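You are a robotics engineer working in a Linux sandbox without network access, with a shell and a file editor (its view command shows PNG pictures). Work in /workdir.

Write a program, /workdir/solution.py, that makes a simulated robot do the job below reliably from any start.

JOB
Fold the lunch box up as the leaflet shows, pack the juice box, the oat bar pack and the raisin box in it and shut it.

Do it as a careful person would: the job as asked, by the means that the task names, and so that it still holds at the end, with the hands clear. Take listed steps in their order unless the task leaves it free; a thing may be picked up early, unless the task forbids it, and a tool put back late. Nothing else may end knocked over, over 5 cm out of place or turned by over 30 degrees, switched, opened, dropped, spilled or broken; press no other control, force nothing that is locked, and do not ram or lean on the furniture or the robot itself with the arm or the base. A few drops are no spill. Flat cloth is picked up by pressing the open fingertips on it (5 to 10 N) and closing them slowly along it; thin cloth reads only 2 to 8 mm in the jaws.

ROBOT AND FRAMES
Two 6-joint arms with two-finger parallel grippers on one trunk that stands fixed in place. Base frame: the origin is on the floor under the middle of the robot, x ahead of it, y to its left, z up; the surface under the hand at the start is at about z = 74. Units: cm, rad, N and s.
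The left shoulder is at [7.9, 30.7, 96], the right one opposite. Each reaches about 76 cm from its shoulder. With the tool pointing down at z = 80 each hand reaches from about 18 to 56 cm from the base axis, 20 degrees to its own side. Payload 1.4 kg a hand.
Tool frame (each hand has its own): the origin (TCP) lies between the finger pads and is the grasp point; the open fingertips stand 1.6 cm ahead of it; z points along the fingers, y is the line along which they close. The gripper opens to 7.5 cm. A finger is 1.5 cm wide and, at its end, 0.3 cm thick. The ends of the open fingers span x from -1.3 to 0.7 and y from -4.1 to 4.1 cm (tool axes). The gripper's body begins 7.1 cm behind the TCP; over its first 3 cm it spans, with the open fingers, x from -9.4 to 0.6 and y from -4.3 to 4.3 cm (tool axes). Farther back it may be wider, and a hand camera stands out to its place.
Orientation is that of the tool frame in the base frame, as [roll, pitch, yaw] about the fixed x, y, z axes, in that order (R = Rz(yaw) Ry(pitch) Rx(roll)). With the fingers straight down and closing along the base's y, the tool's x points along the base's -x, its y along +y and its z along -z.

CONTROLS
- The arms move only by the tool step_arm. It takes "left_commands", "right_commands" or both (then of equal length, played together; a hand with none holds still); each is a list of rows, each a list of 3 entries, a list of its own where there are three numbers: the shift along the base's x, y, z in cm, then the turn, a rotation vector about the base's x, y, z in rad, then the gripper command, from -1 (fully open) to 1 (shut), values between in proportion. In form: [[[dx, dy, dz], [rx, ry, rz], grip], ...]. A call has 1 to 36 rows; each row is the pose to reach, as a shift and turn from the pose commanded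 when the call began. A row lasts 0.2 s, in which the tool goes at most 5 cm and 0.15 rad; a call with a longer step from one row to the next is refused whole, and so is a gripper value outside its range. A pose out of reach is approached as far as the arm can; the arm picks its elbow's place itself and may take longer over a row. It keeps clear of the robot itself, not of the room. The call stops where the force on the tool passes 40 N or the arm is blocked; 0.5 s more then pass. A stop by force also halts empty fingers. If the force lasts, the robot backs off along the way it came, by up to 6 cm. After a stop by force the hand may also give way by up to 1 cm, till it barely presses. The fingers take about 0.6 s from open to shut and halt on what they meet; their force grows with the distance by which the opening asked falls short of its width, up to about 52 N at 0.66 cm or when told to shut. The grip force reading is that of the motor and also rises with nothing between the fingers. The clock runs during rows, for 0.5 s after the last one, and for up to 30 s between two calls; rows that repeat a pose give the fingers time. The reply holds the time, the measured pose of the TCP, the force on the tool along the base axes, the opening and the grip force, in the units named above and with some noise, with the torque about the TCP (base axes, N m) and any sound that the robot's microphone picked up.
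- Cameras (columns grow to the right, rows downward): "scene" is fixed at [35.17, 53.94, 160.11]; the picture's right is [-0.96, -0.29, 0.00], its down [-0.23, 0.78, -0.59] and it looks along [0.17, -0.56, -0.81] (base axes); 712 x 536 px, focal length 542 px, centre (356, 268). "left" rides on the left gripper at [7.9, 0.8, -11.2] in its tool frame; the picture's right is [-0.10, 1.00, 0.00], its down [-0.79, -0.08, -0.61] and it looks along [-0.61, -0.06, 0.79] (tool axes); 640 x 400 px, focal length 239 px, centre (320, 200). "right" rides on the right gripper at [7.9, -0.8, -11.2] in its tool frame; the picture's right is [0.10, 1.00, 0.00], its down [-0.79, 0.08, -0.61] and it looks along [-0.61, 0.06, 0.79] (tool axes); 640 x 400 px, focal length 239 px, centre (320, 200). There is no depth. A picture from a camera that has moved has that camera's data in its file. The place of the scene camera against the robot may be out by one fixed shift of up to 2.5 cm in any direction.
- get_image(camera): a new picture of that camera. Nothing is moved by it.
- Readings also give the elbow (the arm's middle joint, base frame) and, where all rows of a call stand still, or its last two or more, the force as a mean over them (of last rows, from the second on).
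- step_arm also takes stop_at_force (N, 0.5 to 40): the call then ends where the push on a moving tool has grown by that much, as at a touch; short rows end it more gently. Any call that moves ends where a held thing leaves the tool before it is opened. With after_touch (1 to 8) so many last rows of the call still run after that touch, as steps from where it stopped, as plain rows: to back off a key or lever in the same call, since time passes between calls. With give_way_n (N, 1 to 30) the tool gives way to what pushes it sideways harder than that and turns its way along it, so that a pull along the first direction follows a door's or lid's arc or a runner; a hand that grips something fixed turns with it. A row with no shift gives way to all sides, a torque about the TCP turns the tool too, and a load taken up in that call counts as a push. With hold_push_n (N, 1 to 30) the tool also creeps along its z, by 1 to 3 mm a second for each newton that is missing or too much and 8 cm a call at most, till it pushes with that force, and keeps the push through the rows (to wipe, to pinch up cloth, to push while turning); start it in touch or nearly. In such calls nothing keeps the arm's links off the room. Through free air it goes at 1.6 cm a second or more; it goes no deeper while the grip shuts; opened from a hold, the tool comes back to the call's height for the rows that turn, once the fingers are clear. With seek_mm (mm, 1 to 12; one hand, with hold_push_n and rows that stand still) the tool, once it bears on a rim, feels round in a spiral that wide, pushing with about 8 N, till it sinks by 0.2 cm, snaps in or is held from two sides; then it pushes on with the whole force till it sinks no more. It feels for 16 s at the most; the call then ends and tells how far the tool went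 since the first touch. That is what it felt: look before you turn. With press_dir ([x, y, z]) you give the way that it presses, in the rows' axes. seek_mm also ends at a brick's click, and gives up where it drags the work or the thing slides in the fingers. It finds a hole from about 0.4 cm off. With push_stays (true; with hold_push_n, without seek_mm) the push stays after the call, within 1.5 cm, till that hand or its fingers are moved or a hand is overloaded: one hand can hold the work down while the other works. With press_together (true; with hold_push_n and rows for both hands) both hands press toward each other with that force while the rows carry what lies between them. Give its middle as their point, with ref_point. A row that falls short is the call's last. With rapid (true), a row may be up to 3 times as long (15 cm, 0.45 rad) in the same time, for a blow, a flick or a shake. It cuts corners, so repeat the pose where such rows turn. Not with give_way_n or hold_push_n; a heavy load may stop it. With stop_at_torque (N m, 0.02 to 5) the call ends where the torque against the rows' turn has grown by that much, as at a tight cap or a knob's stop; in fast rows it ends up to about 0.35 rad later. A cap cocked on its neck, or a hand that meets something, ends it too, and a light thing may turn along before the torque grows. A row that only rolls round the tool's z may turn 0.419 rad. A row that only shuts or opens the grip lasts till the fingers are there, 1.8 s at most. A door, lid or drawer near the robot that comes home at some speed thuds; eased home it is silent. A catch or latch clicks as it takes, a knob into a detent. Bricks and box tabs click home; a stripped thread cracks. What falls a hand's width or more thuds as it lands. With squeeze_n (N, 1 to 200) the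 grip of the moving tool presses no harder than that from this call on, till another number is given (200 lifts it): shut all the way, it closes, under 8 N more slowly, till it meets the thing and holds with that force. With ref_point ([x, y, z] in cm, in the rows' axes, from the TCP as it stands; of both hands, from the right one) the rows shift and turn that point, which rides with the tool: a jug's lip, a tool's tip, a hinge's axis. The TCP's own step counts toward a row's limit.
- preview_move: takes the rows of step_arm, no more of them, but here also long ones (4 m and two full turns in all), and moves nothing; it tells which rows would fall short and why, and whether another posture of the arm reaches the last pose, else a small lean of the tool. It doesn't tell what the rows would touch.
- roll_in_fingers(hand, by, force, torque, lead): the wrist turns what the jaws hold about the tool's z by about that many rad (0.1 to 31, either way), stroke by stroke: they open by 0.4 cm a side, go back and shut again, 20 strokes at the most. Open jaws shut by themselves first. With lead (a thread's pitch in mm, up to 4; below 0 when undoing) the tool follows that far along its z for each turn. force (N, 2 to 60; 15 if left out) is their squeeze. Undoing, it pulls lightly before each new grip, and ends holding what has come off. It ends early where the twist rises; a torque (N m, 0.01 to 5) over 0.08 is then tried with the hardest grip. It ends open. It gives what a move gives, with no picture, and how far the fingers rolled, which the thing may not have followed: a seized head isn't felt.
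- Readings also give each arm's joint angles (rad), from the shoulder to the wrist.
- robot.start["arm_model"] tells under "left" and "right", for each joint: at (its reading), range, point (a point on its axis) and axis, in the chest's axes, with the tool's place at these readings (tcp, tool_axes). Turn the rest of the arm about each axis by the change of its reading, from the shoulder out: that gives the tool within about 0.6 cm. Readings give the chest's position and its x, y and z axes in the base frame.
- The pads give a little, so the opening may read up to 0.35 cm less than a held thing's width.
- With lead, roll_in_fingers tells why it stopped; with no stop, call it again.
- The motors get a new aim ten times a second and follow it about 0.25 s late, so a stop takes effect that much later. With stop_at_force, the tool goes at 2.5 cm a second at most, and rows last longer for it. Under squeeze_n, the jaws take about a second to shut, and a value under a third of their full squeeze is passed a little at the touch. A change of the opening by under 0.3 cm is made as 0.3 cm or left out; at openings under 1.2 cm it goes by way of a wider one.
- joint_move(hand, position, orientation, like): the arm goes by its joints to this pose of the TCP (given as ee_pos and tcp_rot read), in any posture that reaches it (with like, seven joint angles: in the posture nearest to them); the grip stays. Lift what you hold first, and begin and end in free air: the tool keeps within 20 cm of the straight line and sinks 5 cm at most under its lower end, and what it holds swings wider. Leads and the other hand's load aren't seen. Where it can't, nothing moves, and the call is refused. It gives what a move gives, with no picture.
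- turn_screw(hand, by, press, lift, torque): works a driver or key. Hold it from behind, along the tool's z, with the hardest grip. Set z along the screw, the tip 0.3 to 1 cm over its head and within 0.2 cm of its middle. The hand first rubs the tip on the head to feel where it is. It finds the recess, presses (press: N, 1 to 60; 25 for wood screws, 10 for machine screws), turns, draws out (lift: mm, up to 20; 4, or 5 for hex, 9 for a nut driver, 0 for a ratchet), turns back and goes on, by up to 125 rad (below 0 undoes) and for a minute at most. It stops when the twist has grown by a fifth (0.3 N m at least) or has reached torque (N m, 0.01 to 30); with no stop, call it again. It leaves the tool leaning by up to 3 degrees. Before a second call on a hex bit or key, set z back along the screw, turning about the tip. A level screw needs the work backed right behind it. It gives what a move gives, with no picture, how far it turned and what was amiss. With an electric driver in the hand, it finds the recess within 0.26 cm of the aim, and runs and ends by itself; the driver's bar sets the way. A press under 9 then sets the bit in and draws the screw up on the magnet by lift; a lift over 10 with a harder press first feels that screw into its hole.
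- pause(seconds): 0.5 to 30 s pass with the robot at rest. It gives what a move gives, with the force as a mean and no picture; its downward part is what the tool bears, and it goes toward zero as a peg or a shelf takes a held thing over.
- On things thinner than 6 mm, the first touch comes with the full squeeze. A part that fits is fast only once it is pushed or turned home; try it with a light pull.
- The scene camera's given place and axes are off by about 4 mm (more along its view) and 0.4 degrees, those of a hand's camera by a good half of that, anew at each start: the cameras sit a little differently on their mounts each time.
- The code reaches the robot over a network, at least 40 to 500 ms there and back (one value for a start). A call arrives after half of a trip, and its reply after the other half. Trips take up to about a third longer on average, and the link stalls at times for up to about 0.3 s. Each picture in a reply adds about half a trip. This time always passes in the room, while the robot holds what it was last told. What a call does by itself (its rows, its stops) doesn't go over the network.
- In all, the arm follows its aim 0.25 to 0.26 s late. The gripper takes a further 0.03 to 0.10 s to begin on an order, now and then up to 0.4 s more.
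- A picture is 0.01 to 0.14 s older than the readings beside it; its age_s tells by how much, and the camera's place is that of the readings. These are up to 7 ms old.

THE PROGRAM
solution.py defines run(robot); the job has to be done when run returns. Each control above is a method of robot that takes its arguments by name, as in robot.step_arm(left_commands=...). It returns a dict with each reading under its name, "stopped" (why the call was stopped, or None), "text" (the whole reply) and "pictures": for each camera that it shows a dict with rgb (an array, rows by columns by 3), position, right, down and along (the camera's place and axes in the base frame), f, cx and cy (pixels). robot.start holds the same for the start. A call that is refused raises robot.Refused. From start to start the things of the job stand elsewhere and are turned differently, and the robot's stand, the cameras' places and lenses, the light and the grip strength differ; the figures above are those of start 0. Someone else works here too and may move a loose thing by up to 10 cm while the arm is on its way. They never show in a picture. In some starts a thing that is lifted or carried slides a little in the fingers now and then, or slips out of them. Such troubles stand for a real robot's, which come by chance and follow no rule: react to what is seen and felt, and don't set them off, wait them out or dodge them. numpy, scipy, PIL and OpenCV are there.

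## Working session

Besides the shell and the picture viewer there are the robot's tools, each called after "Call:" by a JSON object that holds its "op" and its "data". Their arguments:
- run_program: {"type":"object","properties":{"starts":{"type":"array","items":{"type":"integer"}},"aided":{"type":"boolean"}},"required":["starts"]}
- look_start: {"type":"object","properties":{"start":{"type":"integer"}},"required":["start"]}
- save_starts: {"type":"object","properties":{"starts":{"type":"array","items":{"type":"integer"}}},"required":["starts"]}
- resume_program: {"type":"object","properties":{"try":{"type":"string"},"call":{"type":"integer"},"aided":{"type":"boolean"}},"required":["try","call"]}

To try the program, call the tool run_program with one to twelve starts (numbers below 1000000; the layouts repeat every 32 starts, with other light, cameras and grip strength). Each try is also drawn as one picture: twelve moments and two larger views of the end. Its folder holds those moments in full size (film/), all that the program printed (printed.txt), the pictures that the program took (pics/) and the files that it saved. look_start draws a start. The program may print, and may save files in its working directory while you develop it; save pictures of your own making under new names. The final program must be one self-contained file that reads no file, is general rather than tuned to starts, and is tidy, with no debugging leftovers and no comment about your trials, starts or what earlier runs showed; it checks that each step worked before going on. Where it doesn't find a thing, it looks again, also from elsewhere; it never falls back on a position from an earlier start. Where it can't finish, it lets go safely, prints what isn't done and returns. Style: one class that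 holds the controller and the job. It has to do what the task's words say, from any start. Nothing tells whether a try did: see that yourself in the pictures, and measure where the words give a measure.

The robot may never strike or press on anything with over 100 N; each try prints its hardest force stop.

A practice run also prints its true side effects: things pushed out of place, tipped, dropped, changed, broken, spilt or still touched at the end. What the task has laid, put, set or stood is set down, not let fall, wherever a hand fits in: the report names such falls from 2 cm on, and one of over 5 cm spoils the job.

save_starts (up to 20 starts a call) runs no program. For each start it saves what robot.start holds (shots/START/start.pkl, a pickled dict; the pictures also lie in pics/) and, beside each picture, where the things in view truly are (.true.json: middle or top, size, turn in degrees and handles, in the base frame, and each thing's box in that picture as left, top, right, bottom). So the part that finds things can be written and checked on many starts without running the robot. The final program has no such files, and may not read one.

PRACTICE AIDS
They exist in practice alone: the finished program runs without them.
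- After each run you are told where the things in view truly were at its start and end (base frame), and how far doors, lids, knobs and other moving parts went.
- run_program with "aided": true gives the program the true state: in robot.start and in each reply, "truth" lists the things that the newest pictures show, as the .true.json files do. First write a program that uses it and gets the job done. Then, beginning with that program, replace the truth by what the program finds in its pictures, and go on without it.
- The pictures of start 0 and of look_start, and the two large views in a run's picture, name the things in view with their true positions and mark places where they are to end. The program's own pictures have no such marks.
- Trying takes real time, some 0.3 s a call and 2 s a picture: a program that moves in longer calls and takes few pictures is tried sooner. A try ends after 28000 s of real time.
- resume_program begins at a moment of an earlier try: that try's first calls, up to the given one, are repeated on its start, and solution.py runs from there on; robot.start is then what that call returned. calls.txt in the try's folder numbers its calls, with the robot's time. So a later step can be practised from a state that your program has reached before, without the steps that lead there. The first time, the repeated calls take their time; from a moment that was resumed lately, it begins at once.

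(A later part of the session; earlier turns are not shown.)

```bash
cd /workdir && cat src/a_geom.py src/b_vis.py
```

```text
"""Fold the lunch box, pack the three snacks in it and shut it.

Lengths are in cm. The box frame has its origin in the middle of the box's floor,
u across the blank, v towards the lid and w up. The hands' readings are off by
several degrees, so one Kalman filter estimates the arms' errors, the box's place
and its crease angles from pictures, and all moves are given in true coordinates.
"""
from collections import namedtuple
from functools import partial
from itertools import product

import cv2
import numpy as np
from scipy.spatial.distance import cdist
from scipy.spatial.transform import Rotation

TABLE = 74.0
UP = np.array([0.0, 0.0, 1.0])
HANDS = ("left", "right")

# ---------------------------------------------------------------- arms

SIGN = {"left": 1, "right": -1}
OTHER = {"left": "right", "right": "left"}
JOINT_LOW = np.array([-2.583, -1.536, 0.035, -1.536, 0.035, -2.059])
JOINT_HIGH = np.array([3.019, 2.059, 3.054, 1.536, 3.107, 2.059])
STIFFNESS = np.array([8000, 8000, 8000, 1000, 1000, 1000])  # N cm / rad
FRICTION_LAG = np.radians([0.2, 0.3, 0.2, 0.18, 0.2, 0.2])
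UPPER_ARM, FOREARM, FOREARM_BEND = 26.4, np.hypot(24.5, 6.0), np.arctan2(6.0, 24.5)
FLANGE = np.array([[0.0, 0, 1], [0, 1, 0], [-1, 0, 0]])
TIP = np.array([-0.1, 0.0, 1.6])  # the end of the fingers in the tool frame
OPEN = 7.5
HOLD = 16.0  # N with which a hand holds the card down
SLIDE_PRESS = 5.0
EDGE_PUSH = 3.5
UNDERCUT = 6.0
MIDDLE = 5.5  # v of the middle of the flat blank

NO_PUSH = np.zeros(3)

# Where the tip is to be, the tool's axes, the opening asked for and the force that the tip exerts.
# The tip is the point level with the fingers' ends that lies `offset` along the tool's y.
Aim = namedtuple("Aim", "tip axes opening push offset", defaults=(0.0, NO_PUSH, 0.0))


def raised(aim, height):
    return aim._replace(tip=aim.tip + height * UP)


def turn(axis, angle):
    c, s = np.cos(angle), np.sin(angle)
    i, j = (axis + 1) % 3, (axis + 2) % 3
    matrix = np.eye(3)
    matrix[i, i], matrix[i, j], matrix[j, i], matrix[j, j] = c, -s, s, c
    return matrix


def matrix_of(rotvec):
    return Rotation.from_rotvec(rotvec).as_matrix()


def rotvec_of(matrix):
    return Rotation.from_matrix(matrix).as_rotvec()


def heading(degrees):
    return np.array([np.cos(np.radians(degrees)), np.sin(np.radians(degrees)), 0.0])


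def bearing(vector):
    return np.degrees(np.arctan2(vector[1], vector[0]))


def wrap(degrees, period=360):
    return (degrees + period / 2) % period - period / 2


def shoulder(hand):
    return np.array([6.0, 30.0 * SIGN[hand], 96.0])


def leaning(towards, lean):
    return matrix_of(np.cross(heading(towards), UP) * np.radians(lean))


def tool_axes(facing, towards=0.0, lean=0.0):
    """The hand's camera looks along the bearing `facing`; the fingers point down, leaning `towards`."""
    return leaning(towards, lean) @ turn(2, np.radians(facing)) @ np.diag([-1.0, 1, -1])


def chain(hand, q):
    """The places of the shoulder, the elbow, the two wrist joints and the TCP, and the tool's axes."""
    s = SIGN[hand]
    axes = turn(2, -s * q[0])
    places = [shoulder(hand) + 2 * axes[:, 0]]
    for angle, link in ((q[1], (0, 0, UPPER_ARM)), (q[2] - np.pi / 2, (24.5, 0, 6)), (q[3], (7.4, 0, 0))):
        axes = axes @ turn(1, angle)
        places.append(places[-1] + axes @ link)
    axes = axes @ turn(2, s * (q[4] - np.pi / 2)) @ turn(0, -s * q[5])
    return places + [places[-1] + axes @ (16.63, 0, -4.4)], axes @ FLANGE


def forward(hand, q):
    places, axes = chain(hand, q)
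    return places[-1], axes


def fingertip(place, axes, offset=0.0):
    return place + axes @ (TIP + (0, offset, 0))


def tcp_of(aim):
    return aim.tip - fingertip(0, aim.axes, aim.offset)


def inverse(hand, place, axes):
    """The joint angles for a pose of the TCP, and how many cm of reach are to spare."""
    s = SIGN[hand]
    wrist = place - axes @ (4.4, 0, 16.63) - shoulder(hand)
    swing = np.arctan2(wrist[1], wrist[0])
    local = turn(2, -swing) @ axes @ FLANGE.T
    pitch, yaw = np.arctan2(-local[2, 0], local[0, 0]), np.arcsin(np.clip(local[1, 0], -1, 1))
    rest = (turn(1, pitch) @ turn(2, yaw)).T @ local
    out, up = np.hypot(*wrist[:2]) - 2 - 7.4 * np.cos(pitch), wrist[2] + 7.4 * np.sin(pitch)
    spare = UPPER_ARM + FOREARM - np.hypot(out, up)
    span = UPPER_ARM + FOREARM - max(spare, 0.05)
    lift = np.arccos(np.clip((UPPER_ARM**2 + span**2 - FOREARM**2) / (2 * UPPER_ARM * span), -1, 1))
    elbow = np.arccos(np.clip((UPPER_ARM**2 + FOREARM**2 - span**2) / (2 * UPPER_ARM * FOREARM), -1, 1))
    q1, q2 = np.pi / 2 - np.arctan2(up, out) - lift, np.pi - elbow + FOREARM_BEND
    roll = np.arctan2(rest[2, 1], rest[1, 1])
    return np.array([-s * swing, q1, q2, pitch - q1 - q2 + np.pi / 2, np.pi / 2 + s * yaw, -s * roll]), spare


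def clear_of_trunk(hand, place, axes):
    """Whether the hand and its camera keep off the shoulder and the plate that it stands on."""
    camera, body, wrist = place + np.array([(8.2, 0, -12), (-4.4, 0, -8), (-4.4, 0, -16.6)]) @ axes.T
    from_plate = [np.linalg.norm(np.maximum(0, (p[0] - 17, abs(p[1]) - 42.6, abs(p[2] - 82.1) - 4.6))) for p in (camera, body, place)]
    from_shoulder = np.linalg.norm(camera - shoulder(hand)), np.linalg.norm((wrist - shoulder(hand))[:2])
    return (np.r_[from_plate, from_shoulder] > (2.4, 7.7, 2.4, 10.2, 14.8)).all()


# The gripper as spheres (x, y, z, radius in the tool frame); a finger's y counts from its pad.
FINGER = np.array([(x, 0.6 * r, 1.6 - h, r) for h, flare, r in ((0.4, -0.6, 0.4), (2, -2.3, 0.5), (4, -4.2, 0.8), (6, -8.4, 1.2)) for x in np.linspace(0, flare, 1 + int(h))])
PALM = np.array(
    [(x, y, -8, 1.6) for x in (-8, -4.4, -1) for y in (-3, 0, 3)] + [(-4.4, 0, z, 3.3) for z in (-11.5, -14.5)] + [(x, 0, -12, 1.6) for x in (1, 3.5, 6, 8.2)]
)


def spheres(hand, aim):
    """The hand and the forearm as spheres; those of the arm include the margin that the robot keeps."""
    gripper = np.vstack([PALM] + [(FINGER + (0, aim.opening / 2, 0, 0)) * (1, s, 1, 1) for s in (-1, 1)])
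    gripper[:, :3] = gripper[:, :3] @ aim.axes.T + tcp_of(aim)
    _, elbow, bend, wrist, _ = chain(hand, inverse(hand, tcp_of(aim), aim.axes)[0])[0]
    across = np.cross(wrist - bend, np.cross(UP, wrist - shoulder(hand)))
    motor = wrist + np.outer((-3, 0, 3.6), across / np.linalg.norm(across))
    return np.vstack([gripper, np.c_[np.vstack([motor, np.linspace(elbow, bend, 7)]), np.full(10, 5.5)]])


def gap_between(a, b):
    return (cdist(a[:, :3], b[:, :3]) - a[:, 3:] - b[:, 3]).min()


def behind(balls, points, eye):
    """Which points are hidden from `eye` by one of the spheres."""
    balls = balls[np.linalg.norm(balls[:, :3] - eye, axis=1) > balls[:, 3] + 4]
    rays, centres = points - eye, balls[:, :3] - eye
    part = np.clip(rays @ centres.T / (rays**2).sum(1)[:, None], 0, 1)
    return (np.linalg.norm(part[..., None] * rays[:, None] - centres, axis=2) < balls[:, 3] + 0.2).any(1)


def jacobian(function, x, step=1e-4):
    at = function(x)
    return np.array([(function(x + d) - at) / step for d in np.eye(len(x)) * step]).T


# ---------------------------------------------------------------- the blank

Panel = namedtuple("Panel", "parent hinge outward outline")
PANELS = []


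def add_panel(parent, hinge, outward, outline, su=1, sv=1):
    flip = np.array([su, sv], float)
    PANELS.append(Panel(parent, hinge * flip, outward * flip, outline * flip))
    return len(PANELS) - 1


def symmetric(*half):
    return list(half) + [(-u, v) for u, v in half[::-1]]


FLOOR = add_panel(None, (0, 0), (0, 1), symmetric((8.6, -6.7), (8.6, 6.7)))
SIDE = {s: add_panel(FLOOR, (8.6, 0), (1, 0), [(8.6, -6.47), (14.8, -6.47), (14.8, 6.47), (8.6, 6.47)], s) for s in (-1, 1)}
EAR = {
    (s, t): add_panel(SIDE[s], (0, 6.47), (0, 1), [(8.8, 6.47), (14.68, 6.47), (14.68, 10.45), (13.7, 12.4), (8.8, 12.4)], s, t)
    for s in (-1, 1)
    for t in (-1, 1)
}
FRONT = add_panel(FLOOR, (0, -6.7), (0, -1), symmetric((8.6, -12.92), (8.6, -6.7)))
RIM = add_panel(FRONT, (0, -12.92), (0, -1), symmetric((8.4, -13.39), (8.4, -12.92)))
INNER = add_panel(RIM, (0, -13.39), (0, -1), symmetric((8.14, -19.52), (8.38, -13.39)))
BACK = add_panel(FLOOR, (0, 6.7), (0, 1), symmetric((8.6, 6.7), (8.6, 12.91)))
LID = add_panel(BACK, (0, 12.91), (0, 1), symmetric((8.25, 12.91), (8.25, 25.61)))
WING_OUTLINE = [(8.25, 13.3), (9.4, 13.6), (11.01, 15), (12.48, 17), (13.77, 19.7), (13.77, 23.2), (8.25, 25.3)]
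WING = {s: add_panel(LID, (8.25, 0), (1, 0), WING_OUTLINE, s) for s in (-1, 1)}
FLAP = add_panel(LID, (0, 25.61), (0, 1), symmetric((7.88, 25.61), (6.65, 31.2)))


def panel_frames(angles):
    """For each panel the turn and shift that carry it from the flat blank to its folded place."""
    turns, shifts = np.tile(np.eye(3), (len(PANELS), 1, 1)), np.tile([0, 0, 0.08], (len(PANELS), 1))
    for i, (parent, hinge, (a, b), _) in enumerate(PANELS[1:], 1):
        cross, angle, hinge = np.array([[0, 0, -a], [0, 0, -b], [a, b, 0]]), np.radians(angles[i]), np.append(hinge, 0)
        fold = np.eye(3) + np.sin(angle) * cross + (1 - np.cos(angle)) * cross @ cross
        turns[i], shifts[i] = turns[parent] @ fold, shifts[parent] + turns[parent] @ (hinge - fold @ hinge)
    return turns, shifts


def sample_outlines(spacing=0.6):
    """Points on the panels' edges (panel, is a crease, u, v, along, inward), and each panel's bounding lines."""
    samples, bounds = [], []
    for i, panel in enumerate(PANELS):
        lines = []
        for a, b in zip(panel.outline, np.roll(panel.outline, -1, 0)):
            length = np.linalg.norm(b - a)
            along = (b - a) / length
            inward = np.array([-along[1], along[0]])
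            inward *= np.sign(inward @ (panel.outline.mean(0) - a))
            lines.append([*inward, -inward @ a])
            creases = [k for k, p in enumerate(PANELS) if k and i in (k, p.parent) and np.abs((np.array([a, b]) - p.hinge) @ p.outward).max() < 0.01]
            count = max(1, int(length / spacing))
            if creases in ([], [i]):
                samples += [[i, len(creases), *(a + (b - a) * (k + 0.5) / count), *along, *inward] for k in range(count)]
        bounds.append(np.array(lines))
    samples += [[FLOOR, 0, s * u, -6.25, 1, 0, 0, 0] for s in (-1, 1) for u in np.arange(3.2, 6.4, 0.4)]  # the tabs' slots
    return np.array(samples), bounds


SAMPLES, PANEL_BOUNDS = sample_outlines()
SAMPLE_PANEL = SAMPLES[:, 0].astype(int)


def folded_samples(angles):
    turns, shifts = panel_frames(angles)
    plane = turns[SAMPLE_PANEL][:, :, :2]
    return np.einsum("nij,nj->ni", plane, SAMPLES[:, 2:4]) + shifts[SAMPLE_PANEL], np.einsum("nij,nj->ni", plane, SAMPLES[:, 4:6])


def in_sight(angles, points, eye):
    """Which samples show as an edge from `eye`: not on a flat crease and not behind another panel."""
    shown = (SAMPLES[:, 1] == 0) | (np.abs(angles[SAMPLE_PANEL]) > 30)
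    distance = np.linalg.norm(points - eye, axis=1)
    for i, (axes, shift, bounds) in enumerate(zip(*panel_frames(angles), PANEL_BOUNDS)):
        e, p = (eye - shift) @ axes, (points - shift) @ axes
        part = e[2] / (e[2] - p[:, 2] + 1e-9)
        hit = e[:2] + part[:, None] * (p[:, :2] - e[:2])
        inside = (hit @ bounds[:, :2].T + bounds[:, 2]).min(1) > -0.03
        shown &= ~(inside & (part > 0) & ((1 - part) * distance > 0.35) & (SAMPLE_PANEL != i))
    return shown


def gap_to_card(balls, angles):
    """The least distance from spheres (box frame) to the panels that stand off the table."""
    gaps = [np.inf]
    for axes, shift, bounds, panel in zip(*panel_frames(angles), PANEL_BOUNDS, PANELS):
        if (panel.outline @ axes[2, :2] + shift[2]).max() > 1:
            p = (balls[:, :3] - shift) @ axes
            beyond = np.maximum(0, -(p[:, :2] @ bounds[:, :2].T + bounds[:, 2]).min(1))
            gaps.append((np.hypot(beyond, p[:, 2]) - balls[:, 3]).min())
    return min(gaps)


# ---------------------------------------------------------------- pictures

# A picture with its camera's place, axes (right, down, along), focal length and centre.
View = namedtuple("View", "rgb eye axes focal centre")
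TABLE_WARMTH, TABLE_GREENNESS = -0.2, 0.05


def project(view, points):
    local = (points - view.eye) @ view.axes
    return local[..., :2] / np.maximum(local[..., 2:], 1.0) * view.focal + view.centre


def read_at(image, pixels):
    pixels = pixels.astype(np.float32)
    return cv2.remap(image, pixels[..., 0], pixels[..., 1], cv2.INTER_LINEAR)


def blur(image, sigma):
    return cv2.GaussianBlur(image.astype(np.float32), (0, 0), sigma)


def grow(mask, size):
    return cv2.dilate(mask.astype(np.uint8), np.ones((size, size))) > 0


def tints(rgb, sigma):
    """Warmth (red against blue), greenness and lightness, all as logarithms."""
    red, green, blue = np.log(blur(rgb, sigma) + 10).transpose(2, 0, 1)
    return red - blue, green - (red + blue) / 2, (red + green + blue) / 3


def white_balance(rgb):
    """The gains that give the table, the bluest large thing in a picture, a standard colour."""
    warmth, greenness, light = tints(rgb, 3)
    lit = light > np.log(60)
    table = lit & (warmth < np.percentile(warmth[lit], 3) + 0.08)
    warm, green = TABLE_WARMTH - np.median(warmth[table]), TABLE_GREENNESS - np.median(greenness[table])
    return np.exp([warm / 2, green, -warm / 2]).astype(np.float32)


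def search_box(view, angles, xs, ys, yaws):
    """The pose, out of a grid, at which the most free edges have card inside and table outside; and that share."""
    warmth = tints(view.rgb, 1.5)[0]
    card = np.clip((warmth - 0.25) / 0.15, 0, 1) - np.clip((0.02 - warmth) / 0.1, 0, 1)
    free = np.flatnonzero(SAMPLES[:, 1] == 0)[::3]
    points, inward = folded_samples(angles)[0][free], (panel_frames(angles)[0][SAMPLE_PANEL[free]][:, :, :2] @ SAMPLES[free, 6:8, None])[..., 0]
    places = np.array([(x, y, TABLE) for x in xs for y in ys])
    scores = []
    for yaw in yaws:
        inside, outside = (read_at(card, project(view, places[:, None] + (points + d * inward) @ turn(2, np.radians(yaw)).T)) for d in (1.5, -1.5))
        scores.append((inside - outside + np.minimum(inside, 0)).mean(1) / 2)
    k, i = np.unravel_index(np.argmax(scores), np.shape(scores))
    return np.append(places[i, :2], yaws[k]), scores[k][i]


def edge_maps(rgb):
    """Edge direction (as a doubled angle), edge strength, how far to trust it, and where the grippers are not."""
    warmth, _, light = tints(rgb, 0.7)
    tensor = 0
    for channel in (light, 0.6 * warmth):
        gx, gy = cv2.Scharr(channel, -1, 1, 0) / 32, cv2.Scharr(channel, -1, 0, 1) / 32
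        tensor = tensor + np.dstack([gx * gx - gy * gy, 2 * gx * gy])
    tensor = blur(tensor, 1.0)
    energy = np.linalg.norm(tensor, axis=2) + 1e-12
    gripper = (light < np.log(85)) & (np.abs(blur(warmth, 1.5) - 0.05) < 0.16)
    clear = ~grow(~grow(~gripper, 5), 9)
    trust = energy / (energy + 0.025**2) * clear * grow(blur(warmth, 1.0) > 0.27, 7)
    return tensor / energy[..., None], np.sqrt(energy), trust.astype(np.float32), clear.astype(np.float32)


Fit = namedtuple("Fit", "change information matched expected")


def fit_box(view, angles, cov, hands):
    """Fit the folded outline to a picture taken from `view` (box frame); the spheres `hands` hide parts of it.

    The unknowns, with the prior `cov`, are the camera's turn and shift and the change of each crease.
    Returns them with their information matrix, and each panel's matched and expected edge points.
    """
    direction, strength, trust, clear = edge_maps(view.rgb)
    rng, prior = np.random.default_rng(0), np.linalg.inv(cov)

    def edges(x):
        moved = view._replace(eye=view.eye + x[3:6], axes=matrix_of(x[:3]) @ view.axes)
        points, along = folded_samples(angles + x[6:])
        pixels = project(moved, points)
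        return pixels, project(moved, points + 0.3 * along) - pixels, points

    def linearise(x):
        pixels, along, points = edges(x)
        length = np.linalg.norm(along, axis=1)
        keep = in_sight(angles + x[6:], points, view.eye + x[3:6]) & ~behind(hands, points, view.eye) & (length > 0.25)
        keep &= ((pixels > 2) & (pixels < np.array(trust.shape[::-1]) - 3)).all(1)
        normal = (along[keep] / length[keep, None])[:, ::-1] * [1, -1]
        slope = jacobian(lambda y: (edges(y)[0][keep] * normal).sum(1), x, 1e-3)
        doubled = np.c_[normal[:, 0] ** 2 - normal[:, 1] ** 2, 2 * normal[:, 0] * normal[:, 1]]
        return pixels[keep], normal, doubled[:, None], slope, keep

    x, spread = np.zeros(len(cov)), cov
    for sigma in (7, 5, 4, 3, 2):  # coarse: sample the unknowns on ever sharper edge maps
        pixels, normal, doubled, slope, keep = linearise(x)
        if len(pixels) < 20:
            return None
        across = pixels[:, None] + np.arange(-60, 61)[:, None] * normal[:, None]
        profile = (read_at(blur(direction * trust[..., None], sigma) * sigma / 2, across) * doubled).sum(2)
        mean = np.zeros(len(x))
        for _ in range(3):
            tries = mean + rng.standard_normal((1500, len(x))) @ np.linalg.cholesky(spread).T
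            score = profile[np.arange(len(pixels)), np.clip(np.rint(tries @ slope.T).astype(int) + 60, 0, 120)].sum(1)
            best = tries[np.argsort(((x + tries) @ prior * (x + tries)).sum(1) - score)[:100]]
            mean, spread = best[:30].mean(0), 0.8 * np.cov(best.T) + 0.25 * spread
        x = x + mean
    offsets = np.arange(-8, 8.1, 0.5)
    for reach in (5, 4, 3, 2.5, 2, 2):  # fine: robust least squares on the nearest edges
        pixels, normal, doubled, slope, keep = linearise(x)
        if len(pixels) < 20:
            return None
        across = pixels[:, None] + offsets[:, None] * normal[:, None]
        edge, aligned = read_at(strength, across), np.clip((read_at(direction, across) * doubled).sum(2), 0, 1)
        peak = (edge >= np.roll(edge, 1, 1)) & (edge > np.roll(edge, -1, 1)) & (np.abs(offsets) < 8)
        score = read_at(trust, across) * aligned**3 * peak * np.exp(-0.5 * (offsets / reach) ** 2)
        rows, k = np.arange(len(pixels)), score.argmax(1)
        before, at, after = edge[rows, k - 1], edge[rows, k], edge[rows, k + 1]
        miss = offsets[k] + 0.25 * np.clip((before - after) / np.minimum(before - 2 * at + after, -1e-9), -1, 1)
        step = np.zeros(len(x))
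        for _ in range(4):
            weight = score[rows, k] / (1 + (2.5 * (miss - slope @ step) / reach) ** 2) / 2.5**2
            information = slope.T @ (slope * weight[:, None])
            step = np.linalg.solve(information + prior, slope.T @ (weight * miss) - prior @ x)
        x = x + step
    matched = (score[rows, k] > 0.3) & (np.abs(miss - slope @ step) < 1.6)
    expected = matched | ((read_at(clear, pixels[None])[0] > 0.5) & (SAMPLES[keep, 1] == 0))
    fit_box.debug = (edges(x)[0][keep], matched, expected)
    return Fit(x, information, *(np.bincount(SAMPLE_PANEL[keep], m, len(PANELS)) for m in (matched, expected)))
```

```bash
cd /workdir && cat src/c_core.py src/d_job.py
```

```text
# ---------------------------------------------------------------- the filter's state

SPREADS = []


def add_state(*spreads):
    SPREADS.extend(spreads)
    return np.arange(len(SPREADS) - len(spreads), len(SPREADS))


BOX = add_state(2.0, 2.0, 4.0)  # x, y and the turn in degrees
CREASES = add_state(*[0.3] * len(PANELS))  # degrees
OFFSETS = {h: add_state(*np.radians([0.5, 0.7, 0.7, 3.5, 1.5, 2.5])) for h in HANDS}  # true joints less their readings
SHIFT = {h: add_state(0.4, 0.3, 0.6) for h in HANDS}
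LOCAL = {h: add_state(0.007, 0.007, 0.007, 0.15, 0.15, 0.15) for h in HANDS}  # what holds only near one posture
MOUNT = {h: add_state(0.004, 0.004, 0.004, 0.2, 0.2, 0.2) for h in HANDS}  # a camera's turn and shift
MOUNT["scene"] = add_state(0.006, 0.006, 0.006, 1.2, 1.2, 1.2)
SPREADS = np.array(SPREADS)


class Failed(Exception):
    """A step could not be done."""


class LunchBoxJob:
    def __init__(self, robot):
        self.robot = robot
        self.reading = robot.start
        self.state, self.cov = np.zeros(len(SPREADS)), np.diag(SPREADS**2)
        self.aim, self.sent, self.joints, self.lag, self.camera_in_tool, self.pictured_at = {}, {}, {}, {}, {}, {}
        self.gains = {camera: white_balance(picture["rgb"]) for camera, picture in robot.start["pictures"].items()}
        for hand in HANDS:
            self.take_over(hand, OPEN)
            place, axes = self.sent[hand]
            view = self.view_of(robot.start["pictures"][hand])
            self.camera_in_tool[hand] = (view.eye - place) @ axes, axes.T @ view.axes
            self.pictured_at[hand] = self.joints[hand]

    # ------------------------------------------------------------ moving

    def true_pose(self, hand, joints, state):
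        place, axes = forward(hand, joints + state[OFFSETS[hand]])
        return place + self.hand_shift(hand, state), matrix_of(state[LOCAL[hand][:3]]) @ axes

    @staticmethod
    def hand_shift(hand, state):
        """A wrist offset barely moves the TCP with the arm straight ahead, hence the term in x."""
        return state[SHIFT[hand]] + state[LOCAL[hand][3:]] + (27 * state[OFFSETS[hand][3]], 0, -0.45)

    def joints_for(self, hand, aim):
        place = tcp_of(aim) - self.hand_shift(hand, self.state)
        joints, spare = inverse(hand, place, matrix_of(-self.state[LOCAL[hand][:3]]) @ aim.axes)
        return joints - self.state[OFFSETS[hand]], spare

    def can_reach(self, hand, aim):
        joints, spare = self.joints_for(hand, aim)
        in_range = (joints > JOINT_LOW + 0.04).all() and (joints < JOINT_HIGH - 0.04).all()
        return spare > 1.0 and in_range and clear_of_trunk(hand, *forward(hand, joints))

    def read_pose(self, hand):
        return np.array(self.reading[hand + "_ee_pos"]), Rotation.from_euler("xyz", self.reading[hand + "_tcp_rot"]).as_matrix()

    def where(self, hand, offset=0.0):
        """Where the tip truly is, and the tool's axes."""
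        place, axes = self.true_pose(hand, inverse(hand, *self.read_pose(hand))[0], self.state)
        return fingertip(place, axes, offset), axes

    def take_over(self, hand, opening):
        """Go on from where the hand has come to rest."""
        self.sent[hand] = self.read_pose(hand)
        self.joints[hand], self.lag[hand] = inverse(hand, *self.sent[hand])[0], np.zeros(6)
        self.aim[hand] = Aim(*self.where(hand), opening)

    def between(self, hand, start, end, count):
        """Aims on the straight line to `end`; the tool turns as the joints would turn it."""
        a, b = (inverse(hand, tcp_of(aim), aim.axes)[0] for aim in (start, end))
        aims = []
        for part in np.arange(1, count) / count:
            mixed = Aim(*(p + (q - p) * part for p, q in zip(start, end)))
            aims.append(mixed._replace(axes=forward(hand, a + (b - a) * part)[1]))
        return aims + [end]

    def rows_needed(self, hand, start, end, speed):
        axes = [start.axes] + [aim.axes for aim in self.between(hand, start, end, 4)]
        swing = 4 * max(np.linalg.norm(rotvec_of(b @ a.T)) for a, b in zip(axes, axes[1:]))
        needs = np.linalg.norm(tcp_of(end) - tcp_of(start)) / speed, swing / 0.12, abs(end.opening - start.opening) / 2.5, np.linalg.norm(end.push - start.push) / (3 * min(speed, 2))
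        return max(1, int(np.ceil(max(needs))))

    def command_for(self, hand, aim):
        """The pose to send: past the aim by the joints' friction, and by their give under the wanted push."""
        joints = self.joints_for(hand, aim)[0]
        self.lag[hand] = np.clip(self.lag[hand] + joints - self.joints[hand], -FRICTION_LAG, FRICTION_LAG)
        self.joints[hand] = joints
        if aim.push.any():
            joints = joints + aim.push @ jacobian(lambda q: fingertip(*forward(hand, q), aim.offset), joints) / STIFFNESS
        return forward(hand, np.clip(joints + self.lag[hand], JOINT_LOW, JOINT_HIGH))

    def move(self, paths, speed=3.5, rest=0, **options):
        """Take each hand through its list of aims, the hands in step, at `speed` cm a row."""
        aims = {hand: [self.aim[hand]] for hand in paths}
        for k in range(max(map(len, paths.values()))):
            ends = {hand: path[min(k, len(path) - 1)] for hand, path in paths.items()}
            count = max(self.rows_needed(hand, aims[hand][-1], end, speed) for hand, end in ends.items())
            for hand, end in ends.items():
                aims[hand] += self.between(hand, aims[hand][-1], end, count)
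        rows = [dict(zip(aims, row)) for row in zip(*aims.values())][1:]
        rows += rows[-1:] * rest
        commands, last = [], {hand: self.sent[hand] for hand in paths}
        for row in rows:
            poses = {hand: self.command_for(hand, aim) for hand, aim in row.items()}
            steps = {h: (poses[h][0] - last[h][0], rotvec_of(poses[h][1] @ last[h][1].T)) for h in paths}
            count = int(max(max(np.linalg.norm(shift) / 4.9, np.linalg.norm(spin) / 0.148) for shift, spin in steps.values())) + 1
            for part in np.arange(1, count + 1) / count:
                commands.append({h: (last[h][0] + part * shift, matrix_of(part * spin) @ last[h][1], row[h]) for h, (shift, spin) in steps.items()})
            last = poses
        for k in range(0, len(commands), 36):
            if not self.send(commands[k : k + 36], options):
                raise Failed("a move was cut short")

    def send(self, commands, options):
        calls = {}
        for hand in commands[0]:
            origin, origin_axes = self.sent[hand]
            calls[hand + "_commands"] = [
                [(place - origin).tolist(), rotvec_of(axes @ origin_axes.T).tolist(), float(1 - 2 * aim.opening / OPEN)]
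                for place, axes, aim in (command[hand] for command in commands)
            ]
        self.reading = self.robot.step_arm(**calls, **options)
        cut_short = bool(self.reading["stopped"]) or any("out of reach" in key for key in self.reading)
        for hand, (place, axes, aim) in commands[-1].items():
            self.sent[hand], self.aim[hand] = (place, axes), aim
            if cut_short:
                self.take_over(hand, aim.opening)
        return not cut_short

    def route(self, hand, end, height):
        """The aims that take a hand up to `height` above the table, across and down to `end`."""
        start = self.aim[hand]._replace(push=NO_PUSH)
        over = [aim._replace(tip=np.append(aim.tip[:2], max(aim.tip[2], TABLE + height)), push=NO_PUSH) for aim in (start, end)]
        return [start, *over, end]

    # ------------------------------------------------------------ the box's frame

    @property
    def angles(self):
        return self.state[CREASES]

    def at(self, u, v, w=0.0):
        x, y, yaw = self.state[BOX]
        return turn(2, np.radians(yaw)) @ (u, v, w) + (x, y, TABLE)

    def in_box_frame(self, point):
        return (point - self.at(0, 0)) @ turn(2, np.radians(self.state[BOX[2]]))

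    def balls(self, hand, aim):
        balls = spheres(hand, aim)
        return np.c_[self.in_box_frame(balls[:, :3]), balls[:, 3]]

    def pose(self, hand, spot, facing, towards=0.0, lean=0.0, opening=0.0, push=NO_PUSH):
        """An aim given in the box's frame."""
        yaw = self.state[BOX[2]]
        return self.within_reach(hand, Aim(self.at(*spot), tool_axes(facing + yaw, towards + yaw, lean), opening, turn(2, np.radians(yaw)) @ push))

    def within_reach(self, hand, aim):
        """The aim, with the fingers leaning as far as the arm needs to get there: outward, or off the trunk."""
        for lean, towards in product(range(0, 70, 2), (bearing(aim.tip - shoulder(hand)), 180)):
            leant = aim._replace(axes=leaning(towards, lean) @ aim.axes)
            if self.can_reach(hand, leant):
                return leant
        raise Failed(f"the {hand} hand cannot reach {aim.tip.round(1)}")

    def travel(self, hand, end, height=9, **options):
        """Bring a hand to `end` by the way that keeps clearest of the other arm and the card."""
        other, routes = self.balls(OTHER[hand], self.aim[OTHER[hand]]), []
        for rise, aside in product((0, -4, 4, 9), (0, 8)):
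            start, up, over, _ = self.route(hand, end, height + rise)
            routes.append([start, up, over._replace(tip=over.tip + (0, aside * SIGN[hand], 0)), end])

        def room(route):
            aims = [aim for a, b in zip(route[1:], route[2:]) for aim in self.between(hand, a, b, 8)]
            if not all(self.can_reach(hand, aim) for aim in aims):
                return -np.inf
            balls = np.vstack([self.balls(hand, aim) for aim in aims])
            return min(gap_between(balls, other), gap_to_card(balls, self.angles) + 2.5, 3.5)

        self.move({hand: max(routes, key=room)}, **options)

    # ------------------------------------------------------------ looking

    @staticmethod
    def view_of(picture):
        axes = np.array([picture["right"], picture["down"], picture["along"]], float).T
        u, _, vt = np.linalg.svd(axes)
        return View(picture["rgb"], np.array(picture["position"], float), u @ vt, picture["f"], np.array([picture["cx"], picture["cy"]]) - 0.5)

    def picture(self, camera):
        """A new picture, with its camera where the readings put it."""
        view = self.view_of(self.robot.get_image(camera=camera)["pictures"][camera])
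        view = view._replace(rgb=view.rgb * self.gains[camera])
        if camera in HANDS:
            joints = self.joints_behind(camera, view)
            kept = np.exp(-np.linalg.norm(joints - self.pictured_at[camera]) / 0.7)
            self.pictured_at[camera], local = joints, LOCAL[camera]
            self.state[local] *= kept
            self.cov[local] *= kept
            self.cov[:, local] *= kept
            self.cov[local, local] += (1 - kept**2) * SPREADS[local] ** 2
        return view

    def joints_behind(self, hand, view):
        eye, axes = self.camera_in_tool[hand]
        tool = view.axes @ axes.T
        return inverse(hand, view.eye - tool @ eye, tool)[0]

    def corrected(self, camera, view, state):
        """The view with its camera where it truly is."""
        mount = state[MOUNT[camera]]
        if camera == "scene":
            return view._replace(eye=view.eye + mount[3:], axes=matrix_of(mount[:3]) @ view.axes)
        eye, axes = self.camera_in_tool[camera]
        place, tool = self.true_pose(camera, self.joints_behind(camera, view), state)
        return view._replace(eye=place + tool @ (eye + mount[3:]), axes=tool @ matrix_of(mount[:3]) @ axes)

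    def seen_from_box(self, camera, view, state):
        view, box = self.corrected(camera, view, state), turn(2, np.radians(state[BOX[2]]))
        return view._replace(eye=(view.eye - (*state[BOX[:2]], TABLE)) @ box, axes=box.T @ view.axes)

    def absorb(self, slope, change, information):
        """Update the filter from the fitted `change` of quantities that depend on the state by `slope`."""
        cov = slope @ self.cov @ slope.T
        gain = self.cov @ slope.T @ np.linalg.inv(cov)
        self.state += gain @ change
        self.cov -= gain @ (cov - np.linalg.inv(np.linalg.inv(cov) + information)) @ gain.T
        self.cov = (self.cov + self.cov.T) / 2

    def expect(self, index, value, spread):
        """Forget what is known of some entries of the state in favour of a guess."""
        self.state[index] = value
        self.cov[index], self.cov[:, index] = 0, 0
        self.cov[index, index] = np.square(spread)

    def loosen(self, shift, spin):
        """The box may have slid by about `shift` cm and `spin` degrees."""
        self.cov[BOX, BOX] += np.square([shift, shift, spin])

    def fit_view(self, camera, view):
        """The fit of the box to a picture, how its unknowns depend on the state, and how well it matches (0 to 1)."""
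        seen = self.seen_from_box(camera, view, self.state)

        def unknowns(state):
            other = self.seen_from_box(camera, view, state)
            return np.r_[rotvec_of(other.axes @ seen.axes.T), other.eye, state[CREASES]]

        slope = jacobian(unknowns, self.state)
        cov = slope @ self.cov @ slope.T
        fit = fit_box(seen, self.angles, cov, np.vstack([self.balls(hand, self.aim[hand])[:-10] for hand in HANDS]))
        if fit is None or fit.change @ np.linalg.solve(cov, fit.change) > 45:
            return None, None, 0.0
        return fit, slope, fit.matched.sum() / max(fit.expected.sum(), 50)

    def measure(self, camera, view):
        """Update the filter from a picture. If the box isn't where it was, search round there for it."""
        fit, slope, match = self.fit_view(camera, view)
        if match < 0.75:
            state, cov = self.state.copy(), self.cov.copy()
            grid = [state[i] + np.arange(-span, span + 1, step) for i, span, step in zip(BOX, (14, 14, 44), (2, 2, 4))]
            self.expect(BOX, search_box(self.corrected(camera, view, state), self.angles, *grid)[0], (1.5, 1.5, 3.5))
            anew = self.fit_view(camera, view)
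            if anew[2] > max(match + 0.1, 0.65):
                fit, slope, match = anew
            else:
                self.state, self.cov = state, cov
        if match < 0.6:
            return None
        self.absorb(slope, fit.change, fit.information)
        return fit

    def look(self, camera):
        return self.measure(camera, self.picture(camera))

    def find_fingertips(self, hand, views):
        """Calibrate a hand camera's mount on the tips of the open fingers, dark in all of `views`."""
        brightest = np.max([view.rgb.mean(2) for view in views], 0)
        eye, axes = self.camera_in_tool[hand]

        def tips(state):
            mount = state[MOUNT[hand]]
            view = views[0]._replace(eye=eye + mount[3:], axes=matrix_of(mount[:3]) @ axes)
            return project(view, np.array([[0.53, -3.97, 1.6], [0.53, 3.97, 1.6]])).ravel()

        found = []
        for column, row in np.rint(tips(self.state)).astype(int).reshape(2, 2):
            window = brightest[row - 16 : row + 24, column - 16 : column + 17]
            dark = window < (np.percentile(window, 5) + np.median(window)) / 2
            top = np.argmax(dark.sum(1) >= 2)
            found += [column - 16 + np.nonzero(dark[top : top + 4])[1].mean(), row - 16 + top]
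        miss, slope = found - tips(self.state), jacobian(tips, self.state)
        if np.abs(miss).max() < 15:
            cov = slope @ self.cov @ slope.T
            self.absorb(slope, cov @ np.linalg.solve(cov + 0.5 * np.eye(4), miss), 2 * np.eye(4))

    # ------------------------------------------------------------ getting ready

    def calibrate(self):
        """Look at the flat blank from several postures of each arm."""
        middle = self.at(0, 4)
        for hand in HANDS:
            self.move({hand: [self.parked(hand)]})
        for hand in HANDS:
            views = []
            for shift, height, facing in ((0, 17, 0), (4, 11, 65), (-4, 12, -65), (-8, 8, 0)):
                spot = middle + (0, -4 * SIGN[hand] * 0 + shift, height)
                spot = spot + heading(bearing(shoulder(hand) - spot)) * max(0, np.linalg.norm((spot - shoulder(hand))[:2]) - 50)
                outward = bearing(spot - shoulder(hand))
                self.move({hand: [self.within_reach(hand, Aim(spot, tool_axes(outward + facing, outward, 12), OPEN))]}, rest=3)
                views.append(self.picture(hand))
                self.measure(hand, views[-1])
            self.find_fingertips(hand, views)
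            self.move({hand: [self.parked(hand)]})

    @staticmethod
    def parked(hand):
        return Aim(np.array([26.0, 36.0 * SIGN[hand], TABLE + 20]), tool_axes(0), OPEN)
```

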